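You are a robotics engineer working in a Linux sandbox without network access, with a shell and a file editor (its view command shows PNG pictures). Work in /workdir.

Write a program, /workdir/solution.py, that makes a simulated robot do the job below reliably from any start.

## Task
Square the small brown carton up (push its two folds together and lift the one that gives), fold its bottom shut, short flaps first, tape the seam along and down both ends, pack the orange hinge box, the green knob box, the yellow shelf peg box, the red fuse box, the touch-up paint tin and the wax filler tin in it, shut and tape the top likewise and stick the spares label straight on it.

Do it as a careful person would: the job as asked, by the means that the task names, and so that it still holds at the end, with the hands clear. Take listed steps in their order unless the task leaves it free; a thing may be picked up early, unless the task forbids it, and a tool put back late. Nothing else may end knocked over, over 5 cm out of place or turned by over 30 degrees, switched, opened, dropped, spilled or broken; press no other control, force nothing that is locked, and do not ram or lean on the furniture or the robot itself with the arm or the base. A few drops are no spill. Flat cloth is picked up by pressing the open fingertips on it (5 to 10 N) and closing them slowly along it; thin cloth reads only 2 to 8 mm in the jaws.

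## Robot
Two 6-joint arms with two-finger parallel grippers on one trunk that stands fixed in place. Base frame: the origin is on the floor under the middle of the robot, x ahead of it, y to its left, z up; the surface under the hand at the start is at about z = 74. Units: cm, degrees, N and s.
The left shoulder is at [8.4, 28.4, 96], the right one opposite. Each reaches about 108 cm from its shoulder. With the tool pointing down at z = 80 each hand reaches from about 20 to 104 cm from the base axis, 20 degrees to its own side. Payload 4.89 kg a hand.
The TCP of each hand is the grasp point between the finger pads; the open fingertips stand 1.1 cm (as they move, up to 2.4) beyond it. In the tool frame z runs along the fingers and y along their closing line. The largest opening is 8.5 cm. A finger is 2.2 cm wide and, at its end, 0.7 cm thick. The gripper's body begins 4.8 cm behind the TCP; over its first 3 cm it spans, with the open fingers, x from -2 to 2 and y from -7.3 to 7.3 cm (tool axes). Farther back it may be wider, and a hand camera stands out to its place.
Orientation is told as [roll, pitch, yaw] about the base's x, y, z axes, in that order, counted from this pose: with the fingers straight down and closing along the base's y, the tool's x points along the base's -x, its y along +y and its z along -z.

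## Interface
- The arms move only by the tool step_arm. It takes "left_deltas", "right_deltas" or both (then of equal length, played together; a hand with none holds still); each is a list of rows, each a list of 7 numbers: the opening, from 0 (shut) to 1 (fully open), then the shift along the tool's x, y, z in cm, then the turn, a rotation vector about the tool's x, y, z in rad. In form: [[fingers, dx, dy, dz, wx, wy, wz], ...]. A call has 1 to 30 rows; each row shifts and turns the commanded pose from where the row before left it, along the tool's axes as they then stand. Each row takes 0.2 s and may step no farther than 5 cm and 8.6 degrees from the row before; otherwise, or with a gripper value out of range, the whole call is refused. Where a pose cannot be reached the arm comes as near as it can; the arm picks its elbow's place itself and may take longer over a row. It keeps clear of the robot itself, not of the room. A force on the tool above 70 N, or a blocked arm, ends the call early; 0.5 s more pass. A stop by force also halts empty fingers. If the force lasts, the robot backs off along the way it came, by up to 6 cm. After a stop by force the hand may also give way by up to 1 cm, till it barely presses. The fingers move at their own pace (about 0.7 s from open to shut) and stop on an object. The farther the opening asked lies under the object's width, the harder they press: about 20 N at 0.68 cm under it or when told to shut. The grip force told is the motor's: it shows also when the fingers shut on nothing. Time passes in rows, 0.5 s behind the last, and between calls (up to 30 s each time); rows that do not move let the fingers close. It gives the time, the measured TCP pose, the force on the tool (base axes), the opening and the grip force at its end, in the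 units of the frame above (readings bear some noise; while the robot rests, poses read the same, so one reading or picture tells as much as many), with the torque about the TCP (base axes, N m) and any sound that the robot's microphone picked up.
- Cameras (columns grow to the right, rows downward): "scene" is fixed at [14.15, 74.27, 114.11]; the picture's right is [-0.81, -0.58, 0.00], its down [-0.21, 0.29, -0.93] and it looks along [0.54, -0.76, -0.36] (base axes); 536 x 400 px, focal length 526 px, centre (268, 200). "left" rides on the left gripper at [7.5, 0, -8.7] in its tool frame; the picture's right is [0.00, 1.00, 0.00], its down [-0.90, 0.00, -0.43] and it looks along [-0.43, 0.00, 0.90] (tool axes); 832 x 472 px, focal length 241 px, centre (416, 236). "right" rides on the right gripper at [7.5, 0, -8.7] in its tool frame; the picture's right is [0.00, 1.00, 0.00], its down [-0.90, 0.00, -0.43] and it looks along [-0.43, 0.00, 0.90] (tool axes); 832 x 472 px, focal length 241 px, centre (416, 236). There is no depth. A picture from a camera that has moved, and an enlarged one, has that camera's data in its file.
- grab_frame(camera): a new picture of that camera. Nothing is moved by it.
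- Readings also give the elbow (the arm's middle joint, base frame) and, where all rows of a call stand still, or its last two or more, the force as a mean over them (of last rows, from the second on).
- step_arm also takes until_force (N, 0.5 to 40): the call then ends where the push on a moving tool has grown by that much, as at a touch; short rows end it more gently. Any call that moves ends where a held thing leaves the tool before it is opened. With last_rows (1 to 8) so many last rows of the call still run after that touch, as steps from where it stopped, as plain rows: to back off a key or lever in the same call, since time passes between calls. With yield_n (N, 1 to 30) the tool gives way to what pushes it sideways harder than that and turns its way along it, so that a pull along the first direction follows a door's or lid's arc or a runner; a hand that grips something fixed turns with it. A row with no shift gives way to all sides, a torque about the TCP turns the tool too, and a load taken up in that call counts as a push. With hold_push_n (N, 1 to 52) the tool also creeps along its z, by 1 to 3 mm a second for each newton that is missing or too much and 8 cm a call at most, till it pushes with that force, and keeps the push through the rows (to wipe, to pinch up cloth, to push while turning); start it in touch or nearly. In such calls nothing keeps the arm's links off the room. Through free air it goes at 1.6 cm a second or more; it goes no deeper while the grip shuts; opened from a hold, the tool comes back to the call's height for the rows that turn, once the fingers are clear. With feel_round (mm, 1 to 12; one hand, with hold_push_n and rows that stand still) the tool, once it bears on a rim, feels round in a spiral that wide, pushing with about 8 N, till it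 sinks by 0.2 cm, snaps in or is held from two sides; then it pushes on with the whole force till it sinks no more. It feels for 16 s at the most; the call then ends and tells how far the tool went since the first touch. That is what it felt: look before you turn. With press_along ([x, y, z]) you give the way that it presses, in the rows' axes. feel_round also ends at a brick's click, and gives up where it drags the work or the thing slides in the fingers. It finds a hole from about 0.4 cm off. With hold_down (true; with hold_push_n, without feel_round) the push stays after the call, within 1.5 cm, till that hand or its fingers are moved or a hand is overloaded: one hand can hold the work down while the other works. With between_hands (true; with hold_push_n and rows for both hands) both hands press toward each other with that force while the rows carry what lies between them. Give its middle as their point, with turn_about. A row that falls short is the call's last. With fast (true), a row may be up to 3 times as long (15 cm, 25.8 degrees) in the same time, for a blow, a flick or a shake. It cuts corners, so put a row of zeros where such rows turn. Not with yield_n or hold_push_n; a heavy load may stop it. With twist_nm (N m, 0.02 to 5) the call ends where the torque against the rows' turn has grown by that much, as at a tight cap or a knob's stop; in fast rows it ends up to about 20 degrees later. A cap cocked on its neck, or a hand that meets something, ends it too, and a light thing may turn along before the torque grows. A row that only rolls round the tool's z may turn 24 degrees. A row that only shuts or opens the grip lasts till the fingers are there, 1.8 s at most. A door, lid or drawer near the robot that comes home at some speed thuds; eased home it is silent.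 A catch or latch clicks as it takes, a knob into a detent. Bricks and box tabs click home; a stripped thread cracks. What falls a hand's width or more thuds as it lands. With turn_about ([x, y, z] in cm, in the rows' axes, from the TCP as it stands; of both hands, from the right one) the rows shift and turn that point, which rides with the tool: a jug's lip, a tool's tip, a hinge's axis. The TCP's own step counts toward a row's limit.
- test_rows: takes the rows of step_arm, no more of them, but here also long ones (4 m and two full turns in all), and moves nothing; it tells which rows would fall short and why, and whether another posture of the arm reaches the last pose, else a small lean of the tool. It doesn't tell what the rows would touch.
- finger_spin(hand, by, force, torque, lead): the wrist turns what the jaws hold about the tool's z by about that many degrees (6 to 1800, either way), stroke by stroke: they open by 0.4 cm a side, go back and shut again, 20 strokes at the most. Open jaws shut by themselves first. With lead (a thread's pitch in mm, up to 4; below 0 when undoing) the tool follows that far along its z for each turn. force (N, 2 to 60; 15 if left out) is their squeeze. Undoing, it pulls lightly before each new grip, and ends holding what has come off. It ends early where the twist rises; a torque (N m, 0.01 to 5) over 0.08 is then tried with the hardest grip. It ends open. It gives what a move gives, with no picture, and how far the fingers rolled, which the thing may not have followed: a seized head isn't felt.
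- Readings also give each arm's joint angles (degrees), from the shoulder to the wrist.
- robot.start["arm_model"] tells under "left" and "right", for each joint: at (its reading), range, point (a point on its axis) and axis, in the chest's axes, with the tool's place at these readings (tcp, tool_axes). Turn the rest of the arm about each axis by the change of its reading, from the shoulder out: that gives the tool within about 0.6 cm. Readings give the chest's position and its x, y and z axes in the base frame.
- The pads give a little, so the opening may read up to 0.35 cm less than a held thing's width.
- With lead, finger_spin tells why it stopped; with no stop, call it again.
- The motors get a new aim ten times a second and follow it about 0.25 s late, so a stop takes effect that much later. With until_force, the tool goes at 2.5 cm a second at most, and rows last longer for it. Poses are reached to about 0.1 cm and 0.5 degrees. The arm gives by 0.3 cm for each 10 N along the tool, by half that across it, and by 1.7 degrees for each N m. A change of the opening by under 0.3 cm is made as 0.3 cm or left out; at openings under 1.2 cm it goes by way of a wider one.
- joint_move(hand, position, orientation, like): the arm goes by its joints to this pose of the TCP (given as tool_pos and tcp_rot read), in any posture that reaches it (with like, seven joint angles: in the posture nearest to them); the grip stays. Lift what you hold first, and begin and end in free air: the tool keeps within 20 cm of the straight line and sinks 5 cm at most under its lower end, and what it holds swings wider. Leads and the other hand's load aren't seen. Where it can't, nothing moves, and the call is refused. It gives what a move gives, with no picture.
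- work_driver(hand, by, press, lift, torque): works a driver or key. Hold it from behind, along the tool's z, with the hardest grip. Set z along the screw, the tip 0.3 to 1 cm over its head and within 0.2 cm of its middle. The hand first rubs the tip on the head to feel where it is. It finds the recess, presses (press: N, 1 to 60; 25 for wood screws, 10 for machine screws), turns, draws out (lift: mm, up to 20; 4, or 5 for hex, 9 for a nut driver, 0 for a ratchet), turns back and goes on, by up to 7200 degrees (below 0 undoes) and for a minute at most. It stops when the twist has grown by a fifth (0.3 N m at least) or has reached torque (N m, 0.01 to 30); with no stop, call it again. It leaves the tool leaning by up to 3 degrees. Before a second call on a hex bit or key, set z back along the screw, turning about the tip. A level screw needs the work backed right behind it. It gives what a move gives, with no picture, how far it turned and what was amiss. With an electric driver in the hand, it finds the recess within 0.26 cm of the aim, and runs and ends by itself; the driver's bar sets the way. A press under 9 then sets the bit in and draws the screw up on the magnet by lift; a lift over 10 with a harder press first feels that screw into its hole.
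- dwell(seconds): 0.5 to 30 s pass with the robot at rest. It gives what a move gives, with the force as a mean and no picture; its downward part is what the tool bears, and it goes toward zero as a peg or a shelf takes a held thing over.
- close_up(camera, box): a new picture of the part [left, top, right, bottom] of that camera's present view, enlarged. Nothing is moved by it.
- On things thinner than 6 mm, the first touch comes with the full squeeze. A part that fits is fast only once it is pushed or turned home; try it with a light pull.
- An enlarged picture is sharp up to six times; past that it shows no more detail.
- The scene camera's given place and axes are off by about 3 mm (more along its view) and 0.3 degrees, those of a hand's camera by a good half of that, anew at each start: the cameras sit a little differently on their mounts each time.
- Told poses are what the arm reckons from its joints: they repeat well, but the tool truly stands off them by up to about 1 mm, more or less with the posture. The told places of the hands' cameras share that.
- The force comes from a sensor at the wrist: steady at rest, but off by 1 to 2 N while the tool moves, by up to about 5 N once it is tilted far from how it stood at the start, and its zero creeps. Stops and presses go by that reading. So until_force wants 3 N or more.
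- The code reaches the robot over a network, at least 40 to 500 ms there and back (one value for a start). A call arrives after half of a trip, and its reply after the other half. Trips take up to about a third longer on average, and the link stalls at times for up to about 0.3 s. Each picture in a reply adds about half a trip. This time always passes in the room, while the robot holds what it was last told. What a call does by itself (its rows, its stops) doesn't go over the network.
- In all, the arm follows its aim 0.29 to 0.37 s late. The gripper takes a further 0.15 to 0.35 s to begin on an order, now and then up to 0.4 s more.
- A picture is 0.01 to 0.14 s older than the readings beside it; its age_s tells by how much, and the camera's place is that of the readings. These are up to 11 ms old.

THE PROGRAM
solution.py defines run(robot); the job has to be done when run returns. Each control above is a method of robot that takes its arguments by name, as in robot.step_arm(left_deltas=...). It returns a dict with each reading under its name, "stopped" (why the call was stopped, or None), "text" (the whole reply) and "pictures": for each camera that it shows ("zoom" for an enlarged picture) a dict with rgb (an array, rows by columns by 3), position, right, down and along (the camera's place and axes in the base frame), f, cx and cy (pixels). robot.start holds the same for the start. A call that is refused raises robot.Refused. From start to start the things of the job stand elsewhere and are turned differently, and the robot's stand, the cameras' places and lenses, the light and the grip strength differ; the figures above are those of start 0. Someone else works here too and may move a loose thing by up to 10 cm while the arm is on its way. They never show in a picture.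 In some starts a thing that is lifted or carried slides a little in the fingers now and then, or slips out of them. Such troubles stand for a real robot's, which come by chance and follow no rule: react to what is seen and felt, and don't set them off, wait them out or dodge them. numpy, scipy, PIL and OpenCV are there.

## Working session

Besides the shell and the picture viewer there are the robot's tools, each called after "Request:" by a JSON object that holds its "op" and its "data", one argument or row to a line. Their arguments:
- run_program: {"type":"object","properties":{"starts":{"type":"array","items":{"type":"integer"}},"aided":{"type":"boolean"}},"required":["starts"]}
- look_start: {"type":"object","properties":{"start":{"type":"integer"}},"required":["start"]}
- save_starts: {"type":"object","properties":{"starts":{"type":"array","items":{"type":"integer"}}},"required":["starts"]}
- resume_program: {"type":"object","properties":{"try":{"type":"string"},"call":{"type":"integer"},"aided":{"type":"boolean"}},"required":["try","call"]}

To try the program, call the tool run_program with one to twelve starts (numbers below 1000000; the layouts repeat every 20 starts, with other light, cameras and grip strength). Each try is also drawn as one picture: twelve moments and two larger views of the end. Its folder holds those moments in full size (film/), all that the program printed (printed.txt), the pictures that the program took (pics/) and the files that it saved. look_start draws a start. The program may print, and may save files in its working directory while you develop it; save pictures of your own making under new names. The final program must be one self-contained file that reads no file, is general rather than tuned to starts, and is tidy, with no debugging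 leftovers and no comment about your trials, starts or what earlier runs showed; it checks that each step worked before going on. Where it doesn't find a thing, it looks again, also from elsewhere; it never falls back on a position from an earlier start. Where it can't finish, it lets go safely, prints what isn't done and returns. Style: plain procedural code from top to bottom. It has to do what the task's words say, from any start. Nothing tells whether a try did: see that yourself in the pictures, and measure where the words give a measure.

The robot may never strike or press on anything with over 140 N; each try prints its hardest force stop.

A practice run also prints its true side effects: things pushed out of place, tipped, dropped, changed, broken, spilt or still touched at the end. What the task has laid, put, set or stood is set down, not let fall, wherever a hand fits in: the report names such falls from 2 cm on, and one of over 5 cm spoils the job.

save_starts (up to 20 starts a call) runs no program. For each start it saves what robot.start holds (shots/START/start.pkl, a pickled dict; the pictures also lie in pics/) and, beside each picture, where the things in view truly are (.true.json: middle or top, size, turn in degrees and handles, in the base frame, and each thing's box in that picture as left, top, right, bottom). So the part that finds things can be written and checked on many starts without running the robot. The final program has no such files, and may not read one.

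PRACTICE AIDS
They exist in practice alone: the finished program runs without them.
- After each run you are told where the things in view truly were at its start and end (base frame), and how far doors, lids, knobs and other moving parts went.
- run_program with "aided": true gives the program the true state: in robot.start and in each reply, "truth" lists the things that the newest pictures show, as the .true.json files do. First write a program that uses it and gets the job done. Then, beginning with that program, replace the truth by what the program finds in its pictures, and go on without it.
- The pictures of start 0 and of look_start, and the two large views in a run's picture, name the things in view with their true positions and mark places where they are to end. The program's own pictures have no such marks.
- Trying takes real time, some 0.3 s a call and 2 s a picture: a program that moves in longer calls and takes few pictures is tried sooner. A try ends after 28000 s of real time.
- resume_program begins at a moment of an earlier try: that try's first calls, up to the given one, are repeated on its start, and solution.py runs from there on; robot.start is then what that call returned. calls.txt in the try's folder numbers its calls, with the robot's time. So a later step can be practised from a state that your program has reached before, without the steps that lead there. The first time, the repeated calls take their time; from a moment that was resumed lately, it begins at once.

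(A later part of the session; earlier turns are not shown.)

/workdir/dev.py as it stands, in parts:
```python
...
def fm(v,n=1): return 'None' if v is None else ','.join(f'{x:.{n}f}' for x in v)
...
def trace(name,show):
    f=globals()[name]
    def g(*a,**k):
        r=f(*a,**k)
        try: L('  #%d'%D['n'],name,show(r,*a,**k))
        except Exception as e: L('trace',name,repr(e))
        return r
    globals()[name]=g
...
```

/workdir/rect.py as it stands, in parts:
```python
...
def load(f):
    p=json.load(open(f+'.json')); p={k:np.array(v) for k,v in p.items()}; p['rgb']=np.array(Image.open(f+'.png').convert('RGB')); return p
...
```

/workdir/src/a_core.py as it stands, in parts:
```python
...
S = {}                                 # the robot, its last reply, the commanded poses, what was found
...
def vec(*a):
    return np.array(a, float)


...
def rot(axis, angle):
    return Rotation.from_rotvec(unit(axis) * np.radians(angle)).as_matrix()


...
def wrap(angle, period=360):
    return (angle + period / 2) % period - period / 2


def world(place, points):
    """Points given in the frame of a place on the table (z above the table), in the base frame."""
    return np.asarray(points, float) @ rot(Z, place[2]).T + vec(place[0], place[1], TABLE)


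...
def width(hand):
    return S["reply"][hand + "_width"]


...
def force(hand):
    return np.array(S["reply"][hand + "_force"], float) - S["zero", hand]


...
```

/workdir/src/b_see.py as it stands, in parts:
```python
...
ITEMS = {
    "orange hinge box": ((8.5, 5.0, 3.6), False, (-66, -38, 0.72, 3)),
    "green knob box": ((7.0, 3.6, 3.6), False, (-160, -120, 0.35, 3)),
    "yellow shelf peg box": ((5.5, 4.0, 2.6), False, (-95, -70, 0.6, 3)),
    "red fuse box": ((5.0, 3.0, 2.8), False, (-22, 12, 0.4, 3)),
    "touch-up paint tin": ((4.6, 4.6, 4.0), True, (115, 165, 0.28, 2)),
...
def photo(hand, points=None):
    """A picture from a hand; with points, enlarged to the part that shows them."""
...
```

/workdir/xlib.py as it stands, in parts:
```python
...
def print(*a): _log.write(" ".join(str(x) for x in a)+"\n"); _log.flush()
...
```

```bash
cd /workdir && cat src/d_close.py
```

```text
# ---------------------------------------------------------------- folding the flaps

def shut_top():
    """The height of the shut flaps' outer face above the table."""
    return S["middle"] + SHUT_MIDDLE


def flap_pose(hinge, out, angle, radius, R, tip):
    """Fingertips on the outer face of a flap that is folded in by `angle`, that far from its hinge."""
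    along, face = Z * cos(angle) - out * sin(angle), out * cos(angle) + Z * sin(angle)
    stand_off = CARDBOARD + 1.1 * abs(R[:, 0] @ face) + 0.7 * abs(R[:, 1] @ face)
    return hinge + along * radius + face * stand_off - R[:, 2] * tip, R


def fold_short_flaps():
    """Bends both short flaps far down into the carton, so that they spring back only to level."""
    def poses(angle, away=0.0, up=0.0):
        result = {}
        for hand, side in SIDE.items():
            out = rot(Z, S["carton"][2]) @ Y * side
            hinge = world(S["carton"], (0, 10.5 * side, shut_top() - 2 * CARDBOARD))
            R = leaning(out, np.interp(angle, (90, 170), (28, 7)))
            result[hand] = moved(flap_pose(hinge, out, angle, 4.2, R, 2.2), out * away + Z * up)
        return result

    for attempt in range(3):
        look_at_carton([standing(0, 0), standing(0, 85)])
        set_opening(left=3.0, right=3.0)
        travel(**poses(0, 3, 7))
        if not go(**poses(0, 1.2), until_force=5):
            break
    tare(*HANDS)
    play_both([poses(angle) for angle in np.linspace(0, 130, 21)])
    for angle in (143, 153, 162, 170):
        go(**poses(angle), speed=0.4)
        if max(np.linalg.norm(force(hand)) for hand in HANDS) > 14:
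            break
    if angle < 148:
        raise Failed("something is in the way of the short flaps")
    play_both([poses(a) for a in np.linspace(angle, 80, 12)])
    travel(**poses(80, 3, 10))


def fold_long_flaps():
    """Folds both long flaps down onto the short ones; they spring back half way."""
    def poses(angle, away=0.0, up=0.0):
        result, turn = {}, rot(Z, S["carton"][2])
        for hand, side in SIDE.items():
            out = turn @ X * -side
            hinge = world(S["carton"], (-7.25 * side, 0, shut_top() - CARDBOARD))
            radius = np.interp(angle, (10, 70), (6.0, 4.2))
            result[hand] = moved(flap_pose(hinge, out, angle, radius, leaning(turn @ Y * side, 42), 2.35), out * away + Z * up)
        return result

    for attempt in range(3):
        look_at_carton([standing(0, 85), standing(10, 85)])
        set_opening(left=0, right=0)
        travel(**poses(0, 1.5, 6))
        if not go(**poses(0, 1.2), until_force=5):
            break
    tare(*HANDS)
    angle = 8
    for attempt in range(40):
        go(**poses(angle), speed=0.4)
        if max(np.linalg.norm(force(hand)) for hand in HANDS) < 8 + attempt / 3:
            angle += 7
        if angle > 44:
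            play_both([poses(a) for a in np.linspace(angle, 91, 10)])
            angle = 91
            break
    play_both([poses(a) for a in np.linspace(angle, max(angle - 60, 0), 9)])
    travel(**poses(max(angle - 60, 0), 1, 9))
    return angle > 80


def fold_flaps():
    for attempt in range(3):
        fold_short_flaps()
        if fold_long_flaps():
            return
    raise Failed("the long flaps would not fold down")


# ---------------------------------------------------------------- the tape gun

GUN_GRIP = vec(3.5, 0, 3.2)            # where the TCP takes the handle, in the gun's frame
GUN_ROLLER = vec(23.7, -3.1, 2.9)
GUN_LEAN = 34                          # so far back that the handle's end bears on the hand
ROLLER_RADIUS = 1.2
TAPE_FORCE = 6.5


def gun_grip_pose(place, up=0.0):
    turn = rot(Z, place[2])
    return world(place, GUN_GRIP + Z * up), turn @ rot(Y, -GUN_LEAN) @ DOWN


def take_gun():
    raise_hands(TABLE + 32, ["right"])
    for attempt in range(5):
        set_opening(right=5.5)
        travel(right=gun_grip_pose(S["gun"], 28))
        travel(right=moved(gun_grip_pose(S["gun"], 15), rot(Z, S["gun"][2]) @ X * -4))
        place = see_gun(photo("right"))
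        if place is None:
            place = see_gun(overview()[1])
            S["gun"] = S["gun"] if place is None else place
            continue
        moved_by = np.linalg.norm(place[:2] - S["gun"][:2])
        S["gun"] = place
        if moved_by > 3:
            continue
        travel(right=gun_grip_pose(place, 5.5))
        if go(right=gun_grip_pose(place), speed=1, until_force=8) and S["right"][0][2] > TABLE + GUN_GRIP[2] + 0.5:
            continue
        grip("right", 0)
        if 1.4 < width("right") < 2.6:
            travel(right=gun_grip_pose(place, 4), speed=0.8)
            travel(right=gun_grip_pose(place, 32), speed=3)
            S["roller"], S["gun lean"] = GUN_ROLLER - GUN_GRIP, GUN_LEAN + 5
            return
        grip("right", 5.5)
    raise Failed("the tape gun could not be picked up")


def put_gun_back():
    travel(right=gun_grip_pose(S["gun"], 32), speed=3, turn=6)
    travel(right=gun_grip_pose(S["gun"], 3), speed=3)
    go(right=gun_grip_pose(S["gun"], -0.6), speed=0.3, until_force=5)
    grip("right", 5.5)
    travel(right=gun_grip_pose(S["gun"], 28))


def gun_axes(slant):
    """The gun upright over the seam, its nose down and, by `slant`, toward the left."""
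    along = rot(Z, S["carton"][2]) @ Y
    nose = along * sin(slant) - Z * cos(slant)
    roll_side = -Z * sin(slant) - along * cos(slant)
    return np.column_stack([nose, roll_side, np.cross(nose, roll_side)])


def gun_pose(along, up, slant):
    """The hand's pose with the middle of the roller that far along the seam and above the shut flaps."""
    axes = gun_axes(slant)
    return world(S["carton"], (0, along, shut_top() + up)) - axes @ S["roller"], axes @ rot(Y, -S["gun lean"]) @ DOWN


def sight_gun():
    """The gun pivots in the pads until its handle bears on the hand. The left camera tells how far it did."""
    across = np.arange(-10, 10, 0.05)
    for attempt in range(4):
        travel(right=gun_pose(-16, 6, 25), speed=3, turn=6)
        lines = np.array([world(S["carton"], block(across, (-16,), (shut_top() + up,))) for up in (5.7, 6.2, 6.7)])
        picture = photo("left", lines[1, [0, -1]] + Z * vec(-5, 5)[:, None])
        band = np.median(sample(like(picture, TAPE[:3] + (3,)), project(picture, lines)), 0)
        filled = np.convolve(band, np.where(np.abs(np.arange(-60, 61)) <= 48, 1, -1) / 97, "same")
        if filled.max() < 0.5:
            return False
        off = across[filled.argmax()]
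        S["gun lean"] += np.degrees(np.arcsin(off / S["roller"][0]))
        if abs(off) < 1.5:
            return True
    return False


def hold_pose(up):
    R = leaning(rot(Z, S["carton"][2]) @ Y, 30)
    return world(S["carton"], (0, 6, shut_top() + up + 0.55)) - R[:, 2] * 1.9, R


def hold_shut():
    """The left hand presses both long flaps down and keeps the carton from sliding."""
    up = -0.7
    for attempt in range(5):
        go(left=hold_pose(up), speed=0.6)
        missing = 16 - force("left")[2]
        if abs(missing) < 3 and abs(up + 0.9) < 0.7:
            return
        up -= np.clip(missing / 22, -0.4, 0.4)
    raise Failed("the long flaps would not lie flat")


def tape_stroke():
    """Rolls tape up the right end wall and along the seam to beyond its middle."""
    along = rot(Z, S["carton"][2]) @ Y
    on_wall, on_top, wall = 57, 15, -LONG - ROLLER_RADIUS

    def touch(pose, way):
        """How much sooner than at that pose the roller touches."""
        travel(right=moved(pose, -way * 2))
        tare("right")
        if not go(right=moved(pose, way * 1.5), speed=0.15, until_force=3):
            raise Failed("the roller did not meet the carton")
        sooner = (pose[0] - measured("right")[0]) @ way
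        travel(right=moved(pose, -way * 2.5))
        return sooner

    def press(pose_at, depth, way):
        """Goes to a pose and finds the depth at which the roller presses as it should."""
        go(right=pose_at(depth), speed=0.4, turn=4)
        for attempt in range(3):
            missing = TAPE_FORCE + force("right") @ way
            if abs(missing) < 1.0:
                break
            depth += np.clip(missing / 12, -0.3, 0.3)
            go(right=pose_at(depth), speed=0.3)
        return depth

    travel(right=gun_pose(-10, 7, on_top), speed=3, turn=6)
    sooner = [touch(gun_pose(-7, ROLLER_RADIUS, on_top), -Z)]
    travel(right=gun_pose(wall - 3, 3.5, on_wall), speed=3, turn=6)
    sooner.append(touch(gun_pose(wall, -2.5, on_wall), along))
    S["roller"][:2] += np.linalg.solve([(-Z @ gun_axes(on_top))[:2], (along @ gun_axes(on_wall))[:2]], sooner)

    hold_shut()
    travel(right=gun_pose(wall - 1, -4.9, on_wall))
    tare("right")
    depth = 0.45
    for up in (-4.9, -3.5, -2.1, -0.7):
        depth = press(lambda d: gun_pose(wall + d, up, on_wall), depth, along)
    S["carton"][:2] += along[:2] * (depth - 0.45)
    corner = [(wall + 0.3, -0.2), (wall + 0.25, 0.4), (wall + 0.45, 0.9), (wall + 0.9, 1.3), (wall + 1.5, 1.5), (-9.8, 1.5)]
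    play(right=[gun_pose(*spot, slant) for spot, slant in zip(corner, np.linspace(on_wall, on_top, 7)[1:])])
    tare("right")
    depth = 0.3
    for spot in (-9.8, -8.3, -6.5, -4.5, -2.5, -0.5, 1.5):
        depth = press(lambda d: gun_pose(spot, ROLLER_RADIUS - d, on_top), depth, -Z)
    travel(right=gun_pose(0, 4, on_top), speed=1)


def tape_shows(pictures, hand):
    """Whether tape lies on the half of the seam on that hand's side, and down the wall there."""
    def orange(picture, along, height):
        points = np.array([world(S["carton"], block((x,), np.multiply(along, SIDE[hand]), height)) for x in (-1.2, 1.2)])
        return sample(like(picture, TAPE[:2] + (0.5, 3)), project(picture, points)).max(0)

    seam = np.maximum(*(orange(picture, np.arange(0.9, 9.5, 1.7), (shut_top() + 0.2,)) for picture in pictures))
    wall = orange(pictures[HANDS.index(hand)], (LONG,), shut_top() - vec(1.5, 2.8, 4.1))
    return min(seam.min(), wall.min()) > 0.5


def tape_half():
    """Tapes the right half of the seam and the right end wall, and looks whether the tape is there."""
    shapes = [standing(), standing(44)]
    for attempt in range(4):
        take_gun()
        set_opening(left=8.5)
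        look_at_carton(shapes, ["left"])
        if sight_gun():
            set_opening(left=6.0)
            travel(left=hold_pose(7))
            tare("left")
            hold_shut()
            tape_stroke()
            travel(left=hold_pose(8), right=gun_pose(-20, 15, 45), speed=3, turn=6)
        put_gun_back()
        if tape_shows(look_at_carton(shapes), "right"):
            return
    raise Failed("the tape would not stick")


def tape_seam():
    """Tapes one half of the seam, turns the carton round in three goes and tapes the other half."""
    tape_half()
    swing(50)
    look_at_carton([standing()])
    swing(130, across=True)
    look_at_carton([standing()])
    swing(180)
    tape_half()
```

```bash
cd /workdir && cat src/e_pack.py src/z_run.py mk.py dev.py hooks.py tmp_exp.py logs.sh plan_test.py off.py dbg.py
```

```text
# ---------------------------------------------------------------- packing

# For each item in turn: its place along the seam, the item it rests on, and the hand's way of setting it down:
# the side of its camera, its lean to that side, and its tilt toward a long wall (the knuckles stay in the middle).
# The middle of the carton is filled highest, since the short flaps have to swing down at the ends.
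PACKING = {
    "wax filler tin": (7.3, None, -1, 25, 0),
    "yellow shelf peg box": (-7.3, None, 1, 25, 0),
    "orange hinge box": (-0.2, None, 1, 0, -17),
    "green knob box": (0, None, 1, 0, 17),
    "red fuse box": (0, "green knob box", 1, 0, 19),
    "touch-up paint tin": (0, "orange hinge box", 1, 0, -19),
}
FLOOR = 2 * CARDBOARD
KNUCKLES = 8.2                         # behind the TCP
SHOULDER = vec(8, 41.6, 95.5)          # the left wrist reaches 88 cm from here
ITEM_VIEWS = [(70, 32, 122), (78, 12, 116), (78, 50, 114), (60, 44, 116), (66, -4, 122)]


def hand_outline(opening):
    """Points on the gripper, in the tool frame."""
    y = opening / 2
    return np.vstack([block((-1.1, 0, 1.1), (-y - 0.7, y + 0.7), (2,)), block((-1.1, 1.1), (-y - 1.3, y + 1.3), (-1,)),
                      block((-1.9, 1.9), (-7.2, 7.2), (-5.5, -9)), block((9.4,), (-2.2, 2.2), (-7.3, -10.5)),
                      block((-6.6,), (-2, 2), (-8, -13)), drum(0, 0, 5.5, (-17,))])


def wrist_offset(pose):
    return pose[0] - 24.4 * pose[1][:, 2] - SHOULDER


def within_reach(pose):
    offset = wrist_offset(pose)
    most = np.sqrt(87.5 ** 2 - offset[2] ** 2)
    return moved(pose, np.r_[offset[:2], 0] * min(most / np.hypot(*offset[:2]) - 1, 0))


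def azimuth(R):
    return np.degrees(np.arctan2(R[1, 0], R[0, 0])) % 360


def fly(point, R):
    """Takes the left hand over everything to above a point. Its camera swings round on the robot's side."""
    height = TABLE + 26
    if S["left"][0][2] < height - 1:
        travel(left=within_reach((np.r_[S["left"][0][:2], height], S["left"][1])), speed=3)
    goal = within_reach((np.r_[point[:2], max(point[2], height)], R))
    a, b = azimuth(S["left"][1]), azimuth(R)
    if abs(a - b) > 130:
        travel(left=within_reach(((S["left"][0] + goal[0]) / 2, leaning(rot(Z, (a + b) / 2) @ X, 10))))
    travel(left=goal)


def item_photo():
    """A picture from the left hand with the carton, the gun and the label blanked out."""
    picture = photo("left")
    gun = block((-7, 26), (-5, 9), (0, 6))
    for place, corners in ((S["carton"], standing(0, 0) * 1.05), (S["gun"], gun), (S["label"], block((-7, 9), (-6, 6), (0, 8)))):
        points = world(place, corners)
        if ((points - picture["position"]) @ picture["along"]).min() > 1:
            hidden = np.zeros(picture["free"].shape, np.uint8)
            cv2.fillConvexPoly(hidden, cv2.convexHull(np.int32(np.clip(project(picture, points), -1e4, 1e4))), 1)
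            picture["free"] &= hidden == 0
    return picture


def find_items(names):
    """Looks over the table, from one place after the other, until these items are found."""
    set_opening(left=8.5)
    for name in names:
        S["items"].pop(name, None)
    for view in ITEM_VIEWS:
        fly(vec(*view), rot(Y, -8) @ DOWN)
        picture = item_photo()
        for name in names:
            if name not in S["items"]:
                place = see_item(picture, name, (S["backdrop"] > 1.5) * (PLAN_Y > S["gun"][1]), exact=True)
                if place is not None:
                    S["items"][name] = place
        if all(name in S["items"] for name in names):
            return


def item_room(name):
    """A plan of the distance to the other items on the table."""
    taken = sum((paint(item_corners(other), place) for other, place in S["items"].items() if other != name), paint(standing(0, 0), S["carton"]))
    return cv2.distanceTransform(np.uint8(taken == 0), cv2.DIST_L2, 5) * GRID


def grasp_pose(name, place, R, span):
    """The hand's pose to take an item where it is `span` wide."""
    height = ITEMS[name][0][2]
    tip = max(0.55 + 1.1 * abs(R[2, 0]) + (span / 2 + 1.2) * abs(R[2, 1]), height - 2.2)
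    middle = (tip + height) / 2
    beyond = np.sqrt(5.7 ** 2 - (span / 2 - 0.5) ** 2) - 3.25
    return world(place, (0, 0, middle)) + R[:, 2] * ((tip - middle) / R[2, 2] - beyond), R


def choose_grasp(name):
    """The best way to take an item: (orientation relative to the item, span, whether it suits the packing)."""
    size, is_round, _ = ITEMS[name]
    place, lean, room = S["items"][name], PACKING[name][3], item_room(name)
    ways = []
    for angle in range(0, 360, 15 if is_round else 90):
        span = size[1] if angle % 180 == 0 else size[0]
        out = rot(Z, place[2] + angle) @ X
        if span < 7.5 and out[0] < 0.7:
            if span < 6:
                ways.append((leaning(out, lean), span, True, 0.3 * out[0] - 0.5 * span * (lean > 0) + 0.5 * span * (lean == 0)))
            for side in range(0, 360, 45):
                R = rot(rot(Z, side) @ X, 22) @ leaning(out, 0)
                ways.append((R, span, False, 7 + 0.3 * out[0] + 12 * abs(R[2, 1]) * span / size[2] / 2))

    def cost(way):
        pose = grasp_pose(name, place, *way[:2])
        points = pose[0] + hand_outline(min(way[1] + 2.2, 8.5)) @ pose[1].T
        local = (points - world(S["carton"], (0, 0, 0))) @ rot(Z, S["carton"][2])
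        carton = (np.abs(local[:, :2]) - (WIDE, LONG)).max(1)[local[:, 2] < 19].min()
        items = sample(room, cells(points[local[:, 2] < 4.6])[None] + 0.5)
        backdrop = sample(S["backdrop"], cells(points)[None] + 0.5).min()
        return (way[3] + 20 * max(1.0 - carton, 0) + 12 * max(0.5 - items.min(), 0) + 10 * (items == 0).mean()
                + 10 * max(1.2 - backdrop, 0) + 30 * max(np.linalg.norm(wrist_offset(moved(pose, Z * 9))) - 88.5, 0))

    return min(ways, key=cost)[:3]


def take_item(name):
    """Picks an item up. Returns where its foot is in the tool frame, its span and whether the hold suits the packing."""
    for attempt in range(6):
        if name not in S["items"]:
            find_items([name])
            if name not in S["items"]:
                break
        guess = S["items"][name]
        R, span, suits = choose_grasp(name)
        above = moved(grasp_pose(name, guess, R, span), Z * 9)
        set_opening(left=span + 2.2)
        fly(*above)
        travel(left=above)
        place = see_item(item_photo(), name, around(guess, 13), exact=attempt < 3)
        if place is None:
            del S["items"][name]
            continue
        S["items"][name] = place
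        turned = 0 if ITEMS[name][1] else wrap(place[2] - guess[2], 180)
        if np.linalg.norm(place[:2] - guess[:2]) > 1.2 or abs(turned) > 12:
            continue
        pose = grasp_pose(name, place, rot(Z, turned) @ R, span)
        travel(left=moved(pose, Z * 4))
        if go(left=pose, speed=1, until_force=5) and S["left"][0][2] > pose[0][2] + 0.4:
            continue
        grip("left", 0)
        if abs(width("left") - span + 0.1) < 0.45:
            foot = pose[1].T @ (world(place, (0, 0, 0)) - measured("left")[0]) * vec(1, 0, 1)
            travel(left=moved(pose, Z * 6), speed=1.5)
            del S["items"][name]
            return foot, span, suits
        grip("left", span + 2.2)
    raise Failed(f"the {name} could not be picked up")


def holds(span):
    return width("left") > span - 0.8


def lower(pose):
    """Lowers the held item until it is borne. Tells how far above that pose this was."""
    if not go(left=moved(pose, Z * 1.5), speed=1.5, until_force=7):
        go(left=moved(pose, -Z * 0.8), speed=0.2, until_force=3.5)
    return S["left"][0][2] - pose[0][2]


def bring_nearer(name, foot, span):
    """Sets an item down at a roomy place in easy reach, turned so that it can be taken as the packing needs."""
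    x, y = np.meshgrid(PLAN_X, PLAN_Y, indexing="ij")
    score = (np.minimum(item_room(name), 10) + 0.5 * np.minimum(S["backdrop"], 12) - 0.05 * np.hypot(x - S["edge"] - 18, y - 35)
             - 2 * np.maximum(S["carton"][1] + 23 - y, 0) - 2 * np.maximum(S["edge"] + 7 - x, 0) - 2 * np.maximum(x - 88, 0))
    spot, heading = peak(score)[1], 90 * (span != ITEMS[name][0][1])
    R = rot(Z, np.clip(azimuth(S["left"][1]), 100, 260) - azimuth(S["left"][1])) @ S["left"][1]
    pose = np.r_[spot, TABLE] - R @ foot, R
    fly(*pose)
    if holds(span):
        travel(left=moved(pose, Z * 5))
        lower(pose)
        grip("left", span + 2)
        S["items"][name] = np.r_[spot, np.degrees(np.arctan2(R[1, 1], R[0, 1])) + 90 + heading]


def put_in(name, foot, span):
    """Sets the held item down in the carton. False if it slipped away before it got there."""
    along, base, side, lean, tilt = PACKING[name]
    height = FLOOR + (ITEMS[base][0][2] if base else 0) + span / 2 * sin(abs(tilt))
    R = rot(Y, -tilt) @ leaning(Y * side, lean)
    tcp = vec(KNUCKLES * sin(tilt), along, height) - R @ foot * vec(0, 1, 1)
    for attempt in range(3):
        look_at_carton([standing(0, 0)], ["right"], shift=8)
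        pose = world(S["carton"], tcp), rot(Z, S["carton"][2]) @ R
        fly(*pose)
        if not holds(span):
            return False
        early = lower(pose)
        if early < 1.2 or not holds(span) or attempt == 2 and early < 3:
            grip("left", span + 0.7)
            travel(left=moved(S["left"], -pose[1][:, 2] * 0.8 + Z * 1.5), speed=1)
            travel(left=moved(pose, Z * (TABLE + 26 - pose[0][2])), speed=2.5)
            return True
        fly(pose[0] + Y * 20, pose[1])
    raise Failed(f"the {name} would not go into the carton")


def pack():
    look_at_carton([standing(0, 0)])
    travel(right=watch_pose("right", 18, 8))
    S["items"] = {}
    find_items(ITEMS)
    for name in PACKING:
        for attempt in range(5):
            foot, span, suits = take_item(name)
            if not suits:
                bring_nearer(name, foot, span)
            elif put_in(name, foot, span):
                break
        else:
            raise Failed(f"the {name} could not be packed")

# ---------------------------------------------------------------- the job

STEPS = [
    ("find the things", survey),
    ("square the carton up", square_up),
    ("stand it bottom up", stand_bottom_up),
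    ("fold the bottom shut", fold_flaps),
    ("tape the bottom", tape_seam),
    ("stand it upright", turn_upright),
    ("pack it", pack),
    ("fold the top shut", fold_flaps),
    ("tape the top", tape_seam),
]


def run(robot):
    begin(robot)
    for number, (name, step) in enumerate(STEPS):
        try:
            step()
        except (Failed, robot.Refused) as trouble:
            print(f"Stopped: {trouble}. Not done: " + "; ".join(name for name, _ in STEPS[number:]))
            break
"""mk.py final | mk.py LAST [FIRST RUN[_startN] [@CALL]] [v] [x] -> solution.py   (x: append tmp_exp.py)"""
import sys,glob,pickle,base64,zlib
src=''.join(open(f).read() for f in sorted(glob.glob('/workdir/src/*.py')))
a=[x for x in sys.argv[1:] if x not in('v','x') and x[0]!='@']; at=[int(x[1:]) for x in sys.argv if x[0]=='@']
if a[0]!='final':
    st=''; first=0
    if len(a)>1:
        first=int(a[1]); r=a[2].split('_'); d=glob.glob(f'/workdir/runs/{int(r[0]):03d}_start'+(r[1] if r[1:] else '*'))[0]; s=pickle.load(open(f'{d}/state{first}.pkl','rb'))
        if at: s={k:v for k,v in s.items() if k not in('left','right') and k[0]!='opening'}; s['n']=at[0]
        st=base64.b64encode(zlib.compress(pickle.dumps(s))).decode()
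        print('resume',d[9:],'call',s['n'])
    src+=open('/workdir/dev.py').read()+open('/workdir/hooks.py').read()+f"\nFIRST={first}; LAST={a[0]}; VERB={'v' in sys.argv}; STATE='{st}'\n"
    if 'x' in sys.argv: src+=open('/workdir/tmp_exp.py').read()
open('/workdir/solution.py','w').write(src); compile(src,'s','exec')

# ======== DEV ========
import pickle,base64,time,traceback,zlib
from PIL import Image
np.set_printoptions(precision=2,suppress=True,linewidth=200)
_log=open('log.txt','w'); D={'n':0,'truth':{},'t0':time.time(),'q':{}}
def L(*a): _log.write(' '.join(str(x) for x in a)+'\n'); _log.flush()
def fm(v,n=1): return 'None' if v is None else ','.join(f'{x:.{n}f}' for x in v)
LIMS=np.array([[-170,170],[-95,112],[-999,999],[2,164],[-66,273],[-170,170],[-175,175]])
class Spy:
    def __init__(s,r): s.r=r; s.start=r.start; s.Refused=r.Refused; s.note(r.start)
    def note(s,r):
        for t in r.get('truth') or []: D['truth'][t['name'].replace('small brown carton','c')]=t
        D['fresh']=[t['name'].replace('small brown carton','c') for t in r.get('truth') or []] or D.get('fresh',[])
        for h in HANDS:
            q=r.get(h+'_joint angles')
            if q:
                m=np.minimum(q-LIMS[:,0],LIMS[:,1]-q); m[5]=min(m[5],abs(q[5])); j=m.argmin()
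                if m[j]<D['q'].get(h,(99,))[0]: D['q'][h]=(round(float(m[j])),f'j{j}',D['n'])
    def __getattr__(s,k):
        def f(**kw):
            r=getattr(s.r,k)(**kw); D['n']+=1; s.note(r)
            if r.get('stopped') and (VERB or not('until_force' in kw and 'changed' in r['stopped'] or 'left the tool' in r['stopped'])): L('   #%d stop:'%D['n'],r['stopped'][:60])
            t=r.get('text','')
            for line in t.split('\n'):
                if line.lower().startswith('sound') or 'thud' in line: L('   #%d'%D['n'],line[:90])
            if k=='step_arm' and not r.get('stopped'):
                for h in HANDS:
                    if h+'_deltas' in kw:
                        e=np.linalg.norm(np.array(r[h+'_tool_pos'])-S[h][0]); F=np.linalg.norm(r[h+'_force'])
                        if e>.6+F*.035 or F>30: L('   #%d %s off %.2f F %s'%(D['n'],h,e,fm(r[h+'_force'])))
            return r
        return f
def flaps(): return ' '.join(f"{''.join(w[0] for w in n.split()[1:])}={t['now']:.0f}" for n,t in D['truth'].items() if 'now' in t and n in D['fresh'])
def true_carton():
    t=D['truth'].get('c')
    return '' if t is None else f"true c {fm(t['centre'])} y{t['yaw']} t{t['tilt']} "+flaps()
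def trace(name,show):
    f=globals()[name]
    def g(*a,**k):
        r=f(*a,**k)
        try: L('  #%d'%D['n'],name,show(r,*a,**k))
        except Exception as e: L('trace',name,repr(e))
        return r
    globals()[name]=g
def snap(n,at=None,half=16):
    rb=S['robot']; p=D.get('scene') or rb.grab_frame(camera='scene')['pictures']['scene']; D['scene']=p
    if at is None: at=world(S['carton'],(0,0,10))
    u=project(p,at); w=half*p['f']/np.linalg.norm(at-p['position'])
    r=rb.close_up(camera='scene',box=[int(x) for x in(max(0,u[0]-w*1.34),max(0,u[1]-w),min(536,u[0]+w*1.34),min(400,u[1]+w))])
    if n: Image.fromarray(r['pictures']['zoom']['rgb']).save(f"s{D['n']:04d}{n}.png")
def run(robot):
    robot=Spy(robot); begin(robot)
    if STATE: 
        st=pickle.loads(zlib.decompress(base64.b64decode(STATE))); D['n']=st.pop('n'); S.update(st)
    hooks()
    for i,(name,step) in enumerate(STEPS):
        if i<FIRST: continue
        if i>LAST: break
        pickle.dump({**{k:v for k,v in S.items() if k not in('robot','reply')},'n':D['n']},open(f'state{i}.pkl','wb'))
        L(f"== {i} {name} (call {D['n']}, clock {S['reply']['clock']:.0f}, real {time.time()-D['t0']:.0f})",D['q'] if any(v[0]<15 for v in D['q'].values()) else ''); D['q']={}
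        try: step()
        except Exception as e:
            L('FAILED #%d'%D['n'],repr(e) if isinstance(e,Failed) else traceback.format_exc()[-900:]); break
    else: i+=1
    pickle.dump({**{k:v for k,v in S.items() if k not in('robot','reply')},'n':D['n']},open(f'state{i}.pkl' if i>LAST or i==len(STEPS) else 'stateF.pkl','wb'))
    L(f"== end (call {D['n']}, clock {S['reply']['clock']:.0f}, real {time.time()-D['t0']:.0f})",D['q'])
def hooks():
    trace('see_flat',lambda r,*a:fm(r,2))
    trace('see_gun',lambda r,*a:fm(r,2)+' true '+str({k:D['truth'].get('blue tape gun',{}).get(k) for k in('handles','yaw')}))
    trace('see_label',lambda r,*a,**k:fm(r,2)+' true '+str({k:D['truth'].get('spares label',{}).get(k) for k in('centre','yaw')}))
    trace('see_carton',lambda r,*a:fm(r,2)+' share %.2f '%S['share']+true_carton())
    trace('roomier_place',lambda r:fm(r-S['flat'])+' edge %.1f'%S['edge'])
    trace('work_place',lambda r:fm(r)+' room %.1f'%room_at(r[None])[0])
    if VERB: trace('squeeze',lambda r,a:'%.1f'%r)
    trace('carry',lambda r,*a,**k:str(r))
    if VERB:
        g=globals()['play']
        def play_(left=None,right=None,**k):
            r=g(left,right,**k); F={h:force(h) for h in HANDS}
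            if max(np.linalg.norm(f) for f in F.values())>3 and S.get('loud',1): L('    #%d'%D['n'],*[f"{h[0]} {fm(measured(h)[0]) if p is not None else ''} F {fm(F[h])}" for h,p in zip(HANDS,(left,right)) if p is not None or np.linalg.norm(F[h])>6])
            return r
        globals()['play']=play_
    trace('tape_stroke',lambda r:'roller '+fm(S['roller']-GUN_ROLLER+GUN_GRIP,2)+str(snap('tape') if VERB else ''))
    trace('fold_long_flaps',lambda r:str(r)+str(snap('long') if VERB else '')+flaps())
    trace('hold_shut',lambda r:fm(force('left'))+' z %.2f'%(S['left'][0][2]-hold_pose(0)[0][2]))
    trace('take_gun',lambda r:'w %.2f'%width('right'))
    trace('sight_gun',lambda r:f"{r} lean {S['gun lean']:.1f} "+str({k:D['truth'].get('blue tape gun',{}).get(k) for k in('tilt',)}))
    trace('tape_shows',lambda r,*a:r)
def exp():
    def poses(angle, away=0.0, up=0.0):
        result, turn = {}, rot(Z, S["carton"][2])
        for hand, side in SIDE.items():
            out = turn @ X * -side
            hinge = world(S["carton"], (-7.25 * side, 0.8 * side, shut_top() - CARDBOARD))
            radius = np.interp(angle, (10, 70), (6.0, 4.2))
            result[hand] = moved(flap_pose(hinge, out, angle, radius, leaning(turn @ Y * side, 42), 2.35), out * away + Z * up)
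        return result
    look_at_carton([standing(0, 85), standing(10, 85)])
    set_opening(left=0, right=0)
    travel(**poses(0, 1.5, 6)); go(**poses(0, 1.2), until_force=5); tare(*HANDS)
    for angle in (8,14,18,22,26,26,30,30,34,34,38,42,50):
        go(**poses(angle),speed=.3); snap('j' if angle in(22,34) else '',world(S['carton'],(0,0,20)),12); L(angle,flaps(),D['truth']['c']['yaw'])
        if max(np.linalg.norm(force(hand)) for hand in HANDS) > 40: break
STEPS[3]=('x',exp)
#!/bin/bash
for d in $(ls -d /workdir/runs/* | tail -${1:-1}); do echo "## $(basename $d)"; cat $d/log.txt; done
from off import *
from truth import truth
edges=[45,55,60,55,50,60,50,46,50,50,45,60,45,60,50,60,55,50,50,50]
x,y=np.meshgrid(PLAN_X,PLAN_Y,indexing='ij')
for s in range(20):
    T=truth(s); S.clear(); S['edge']=edges[s]; S['middle']=SHUT_MIDDLE
    S['items']={n:vec(*T[n]['centre'][:2],T[n]['yaw']) for n in ITEMS}; S['label']=vec(*T['spares label']['centre'][:2],0) if 'spares label' in T else vec(70,-45,0)
    taken=sum(paint(item_corners(n),p,.5) for n,p in S['items'].items()); S['room']=cv2.distanceTransform(np.uint8(taken==0),cv2.DIST_L2,5)*GRID
    S['backdrop']=cv2.distanceTransform(np.uint8(~((x>edges[s]+44)&(abs(y)<20))),cv2.DIST_L2,5)*GRID
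    S['carton']=work_place(); out=[]
    for n in PACKING:
        R,span,ok=choose_grasp(n); out.append(f"{n[:3]} {span} az{azimuth(R):.0f}"+('' if ok else f' FETCH side{np.degrees(np.arcsin(R[2,1])):.0f}')); del S['items'][n]
    print(s,S['carton'][:2],'|'.join(out))
import glob,json,sys,pickle
exec(''.join(open(f).read() for f in sorted(glob.glob('/workdir/src/*.py'))))
from PIL import Image
from rect import load
np.set_printoptions(precision=2,suppress=True,linewidth=220)
def state(run,k):
    d=glob.glob(f'/workdir/runs/{run:03d}_*')[0]; S.clear(); S.update(pickle.load(open(f'{d}/state{k}.pkl','rb'))); return d
def pic(d,name,hand=None,opening=8.5): return develop(load(f'{d}/pics/{name}'),hand or name.split('_')[1],opening)
from off import *
def overlay(p,mask,shape,place,crop=(276,40,556,320)):
    im=p['rgb'].copy(); m=np.dstack([np.uint8(mask*p['free']*255)]*3)
    for a in(im,m):
        cv2.polylines(a,[cv2.convexHull(np.int32(project(p,world(place,shape))*8))],True,(255,0,0),1,cv2.LINE_AA,3)
    return np.vstack([a[crop[1]:crop[3],crop[0]:crop[2]] for a in(im,m)])
```

View /workdir/start0/pics/000_scene.png

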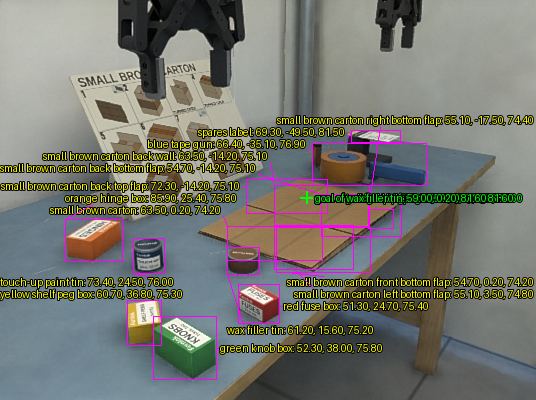

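```bash
cd /workdir && python3 - <<'E'
s=open('hooks.py').read()
s=s.replace("""    trace('see_flat',lambda r,*a:fm(r,2))
""","""    def titem(n):
        t=D['truth'].get(n); return '' if not t else f"true {fm(t['centre'])} y{t['yaw']:.0f} t{t['tilt']:.0f}"
    def inside():
        c=D['truth'].get('c'); out=[]
        for n in ITEMS:
            t=D['truth'].get(n)
            if t and n in D['fresh']:
                l=(np.array(t['centre'])-world(S['carton'],(0,0,0)))@rot(Z,S['carton'][2])
                if abs(l[0])<9 and abs(l[1])<12: out.append(f"{n[:3]} {fm(l)} y{t['yaw']:.0f} t{t['tilt']:.0f}")
        return ' | '.join(out)
    D['inside']=inside
    def err(r,n):
        t=D['truth'].get(n)
        return 'None' if r is None else fm(r) if not t else 'err '+fm(r-vec(*t['centre'][:2],r[2]-wrap(r[2]-t['yaw'],180)*(not ITEMS[n][1])),2)
    trace('see_item',lambda r,p,n,*a,**k:n[:3]+' '+err(r,n))
    trace('take_item',lambda r,n:f"{n[:3]} foot {fm(r[0])} span {r[1]} w {width('left'):.2f} suits {r[2]}")
    trace('lower',lambda r,p:'%.2f F %s'%(r,fm(force('left'))))
    trace('put_in',lambda r,n,*a:f"{n[:3]} {r}"+(str(photo('left') and inside())))
    trace('see_flat',lambda r,*a:fm(r,2))
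""")
open('hooks.py','w').write(s)
E
python3 mk.py 6; python3 - <<'E'
import json
print(json.load(open('/workdir/shots/0/pics/000_scene.true.json'))[:3]) if __import__('os').path.exists('/workdir/shots/0/pics/000_scene.true.json') else print(__import__('os').listdir('/workdir/shots/0/pics'))
E
cat truth.py
```

```text
import json,glob,numpy as np
def truth(s):
    T={}
    for f in glob.glob(f'/workdir/shots/{s}/pics/*.true.json'):
        t=json.load(open(f))
        for x in (t if isinstance(t,list) else t['things']): T[x['name'].replace('small brown carton','c')]=x
    return TTraceback (most recent call last):
  File "<stdin>", line 2, in <module>
KeyError: slice(None, 3, None)
```

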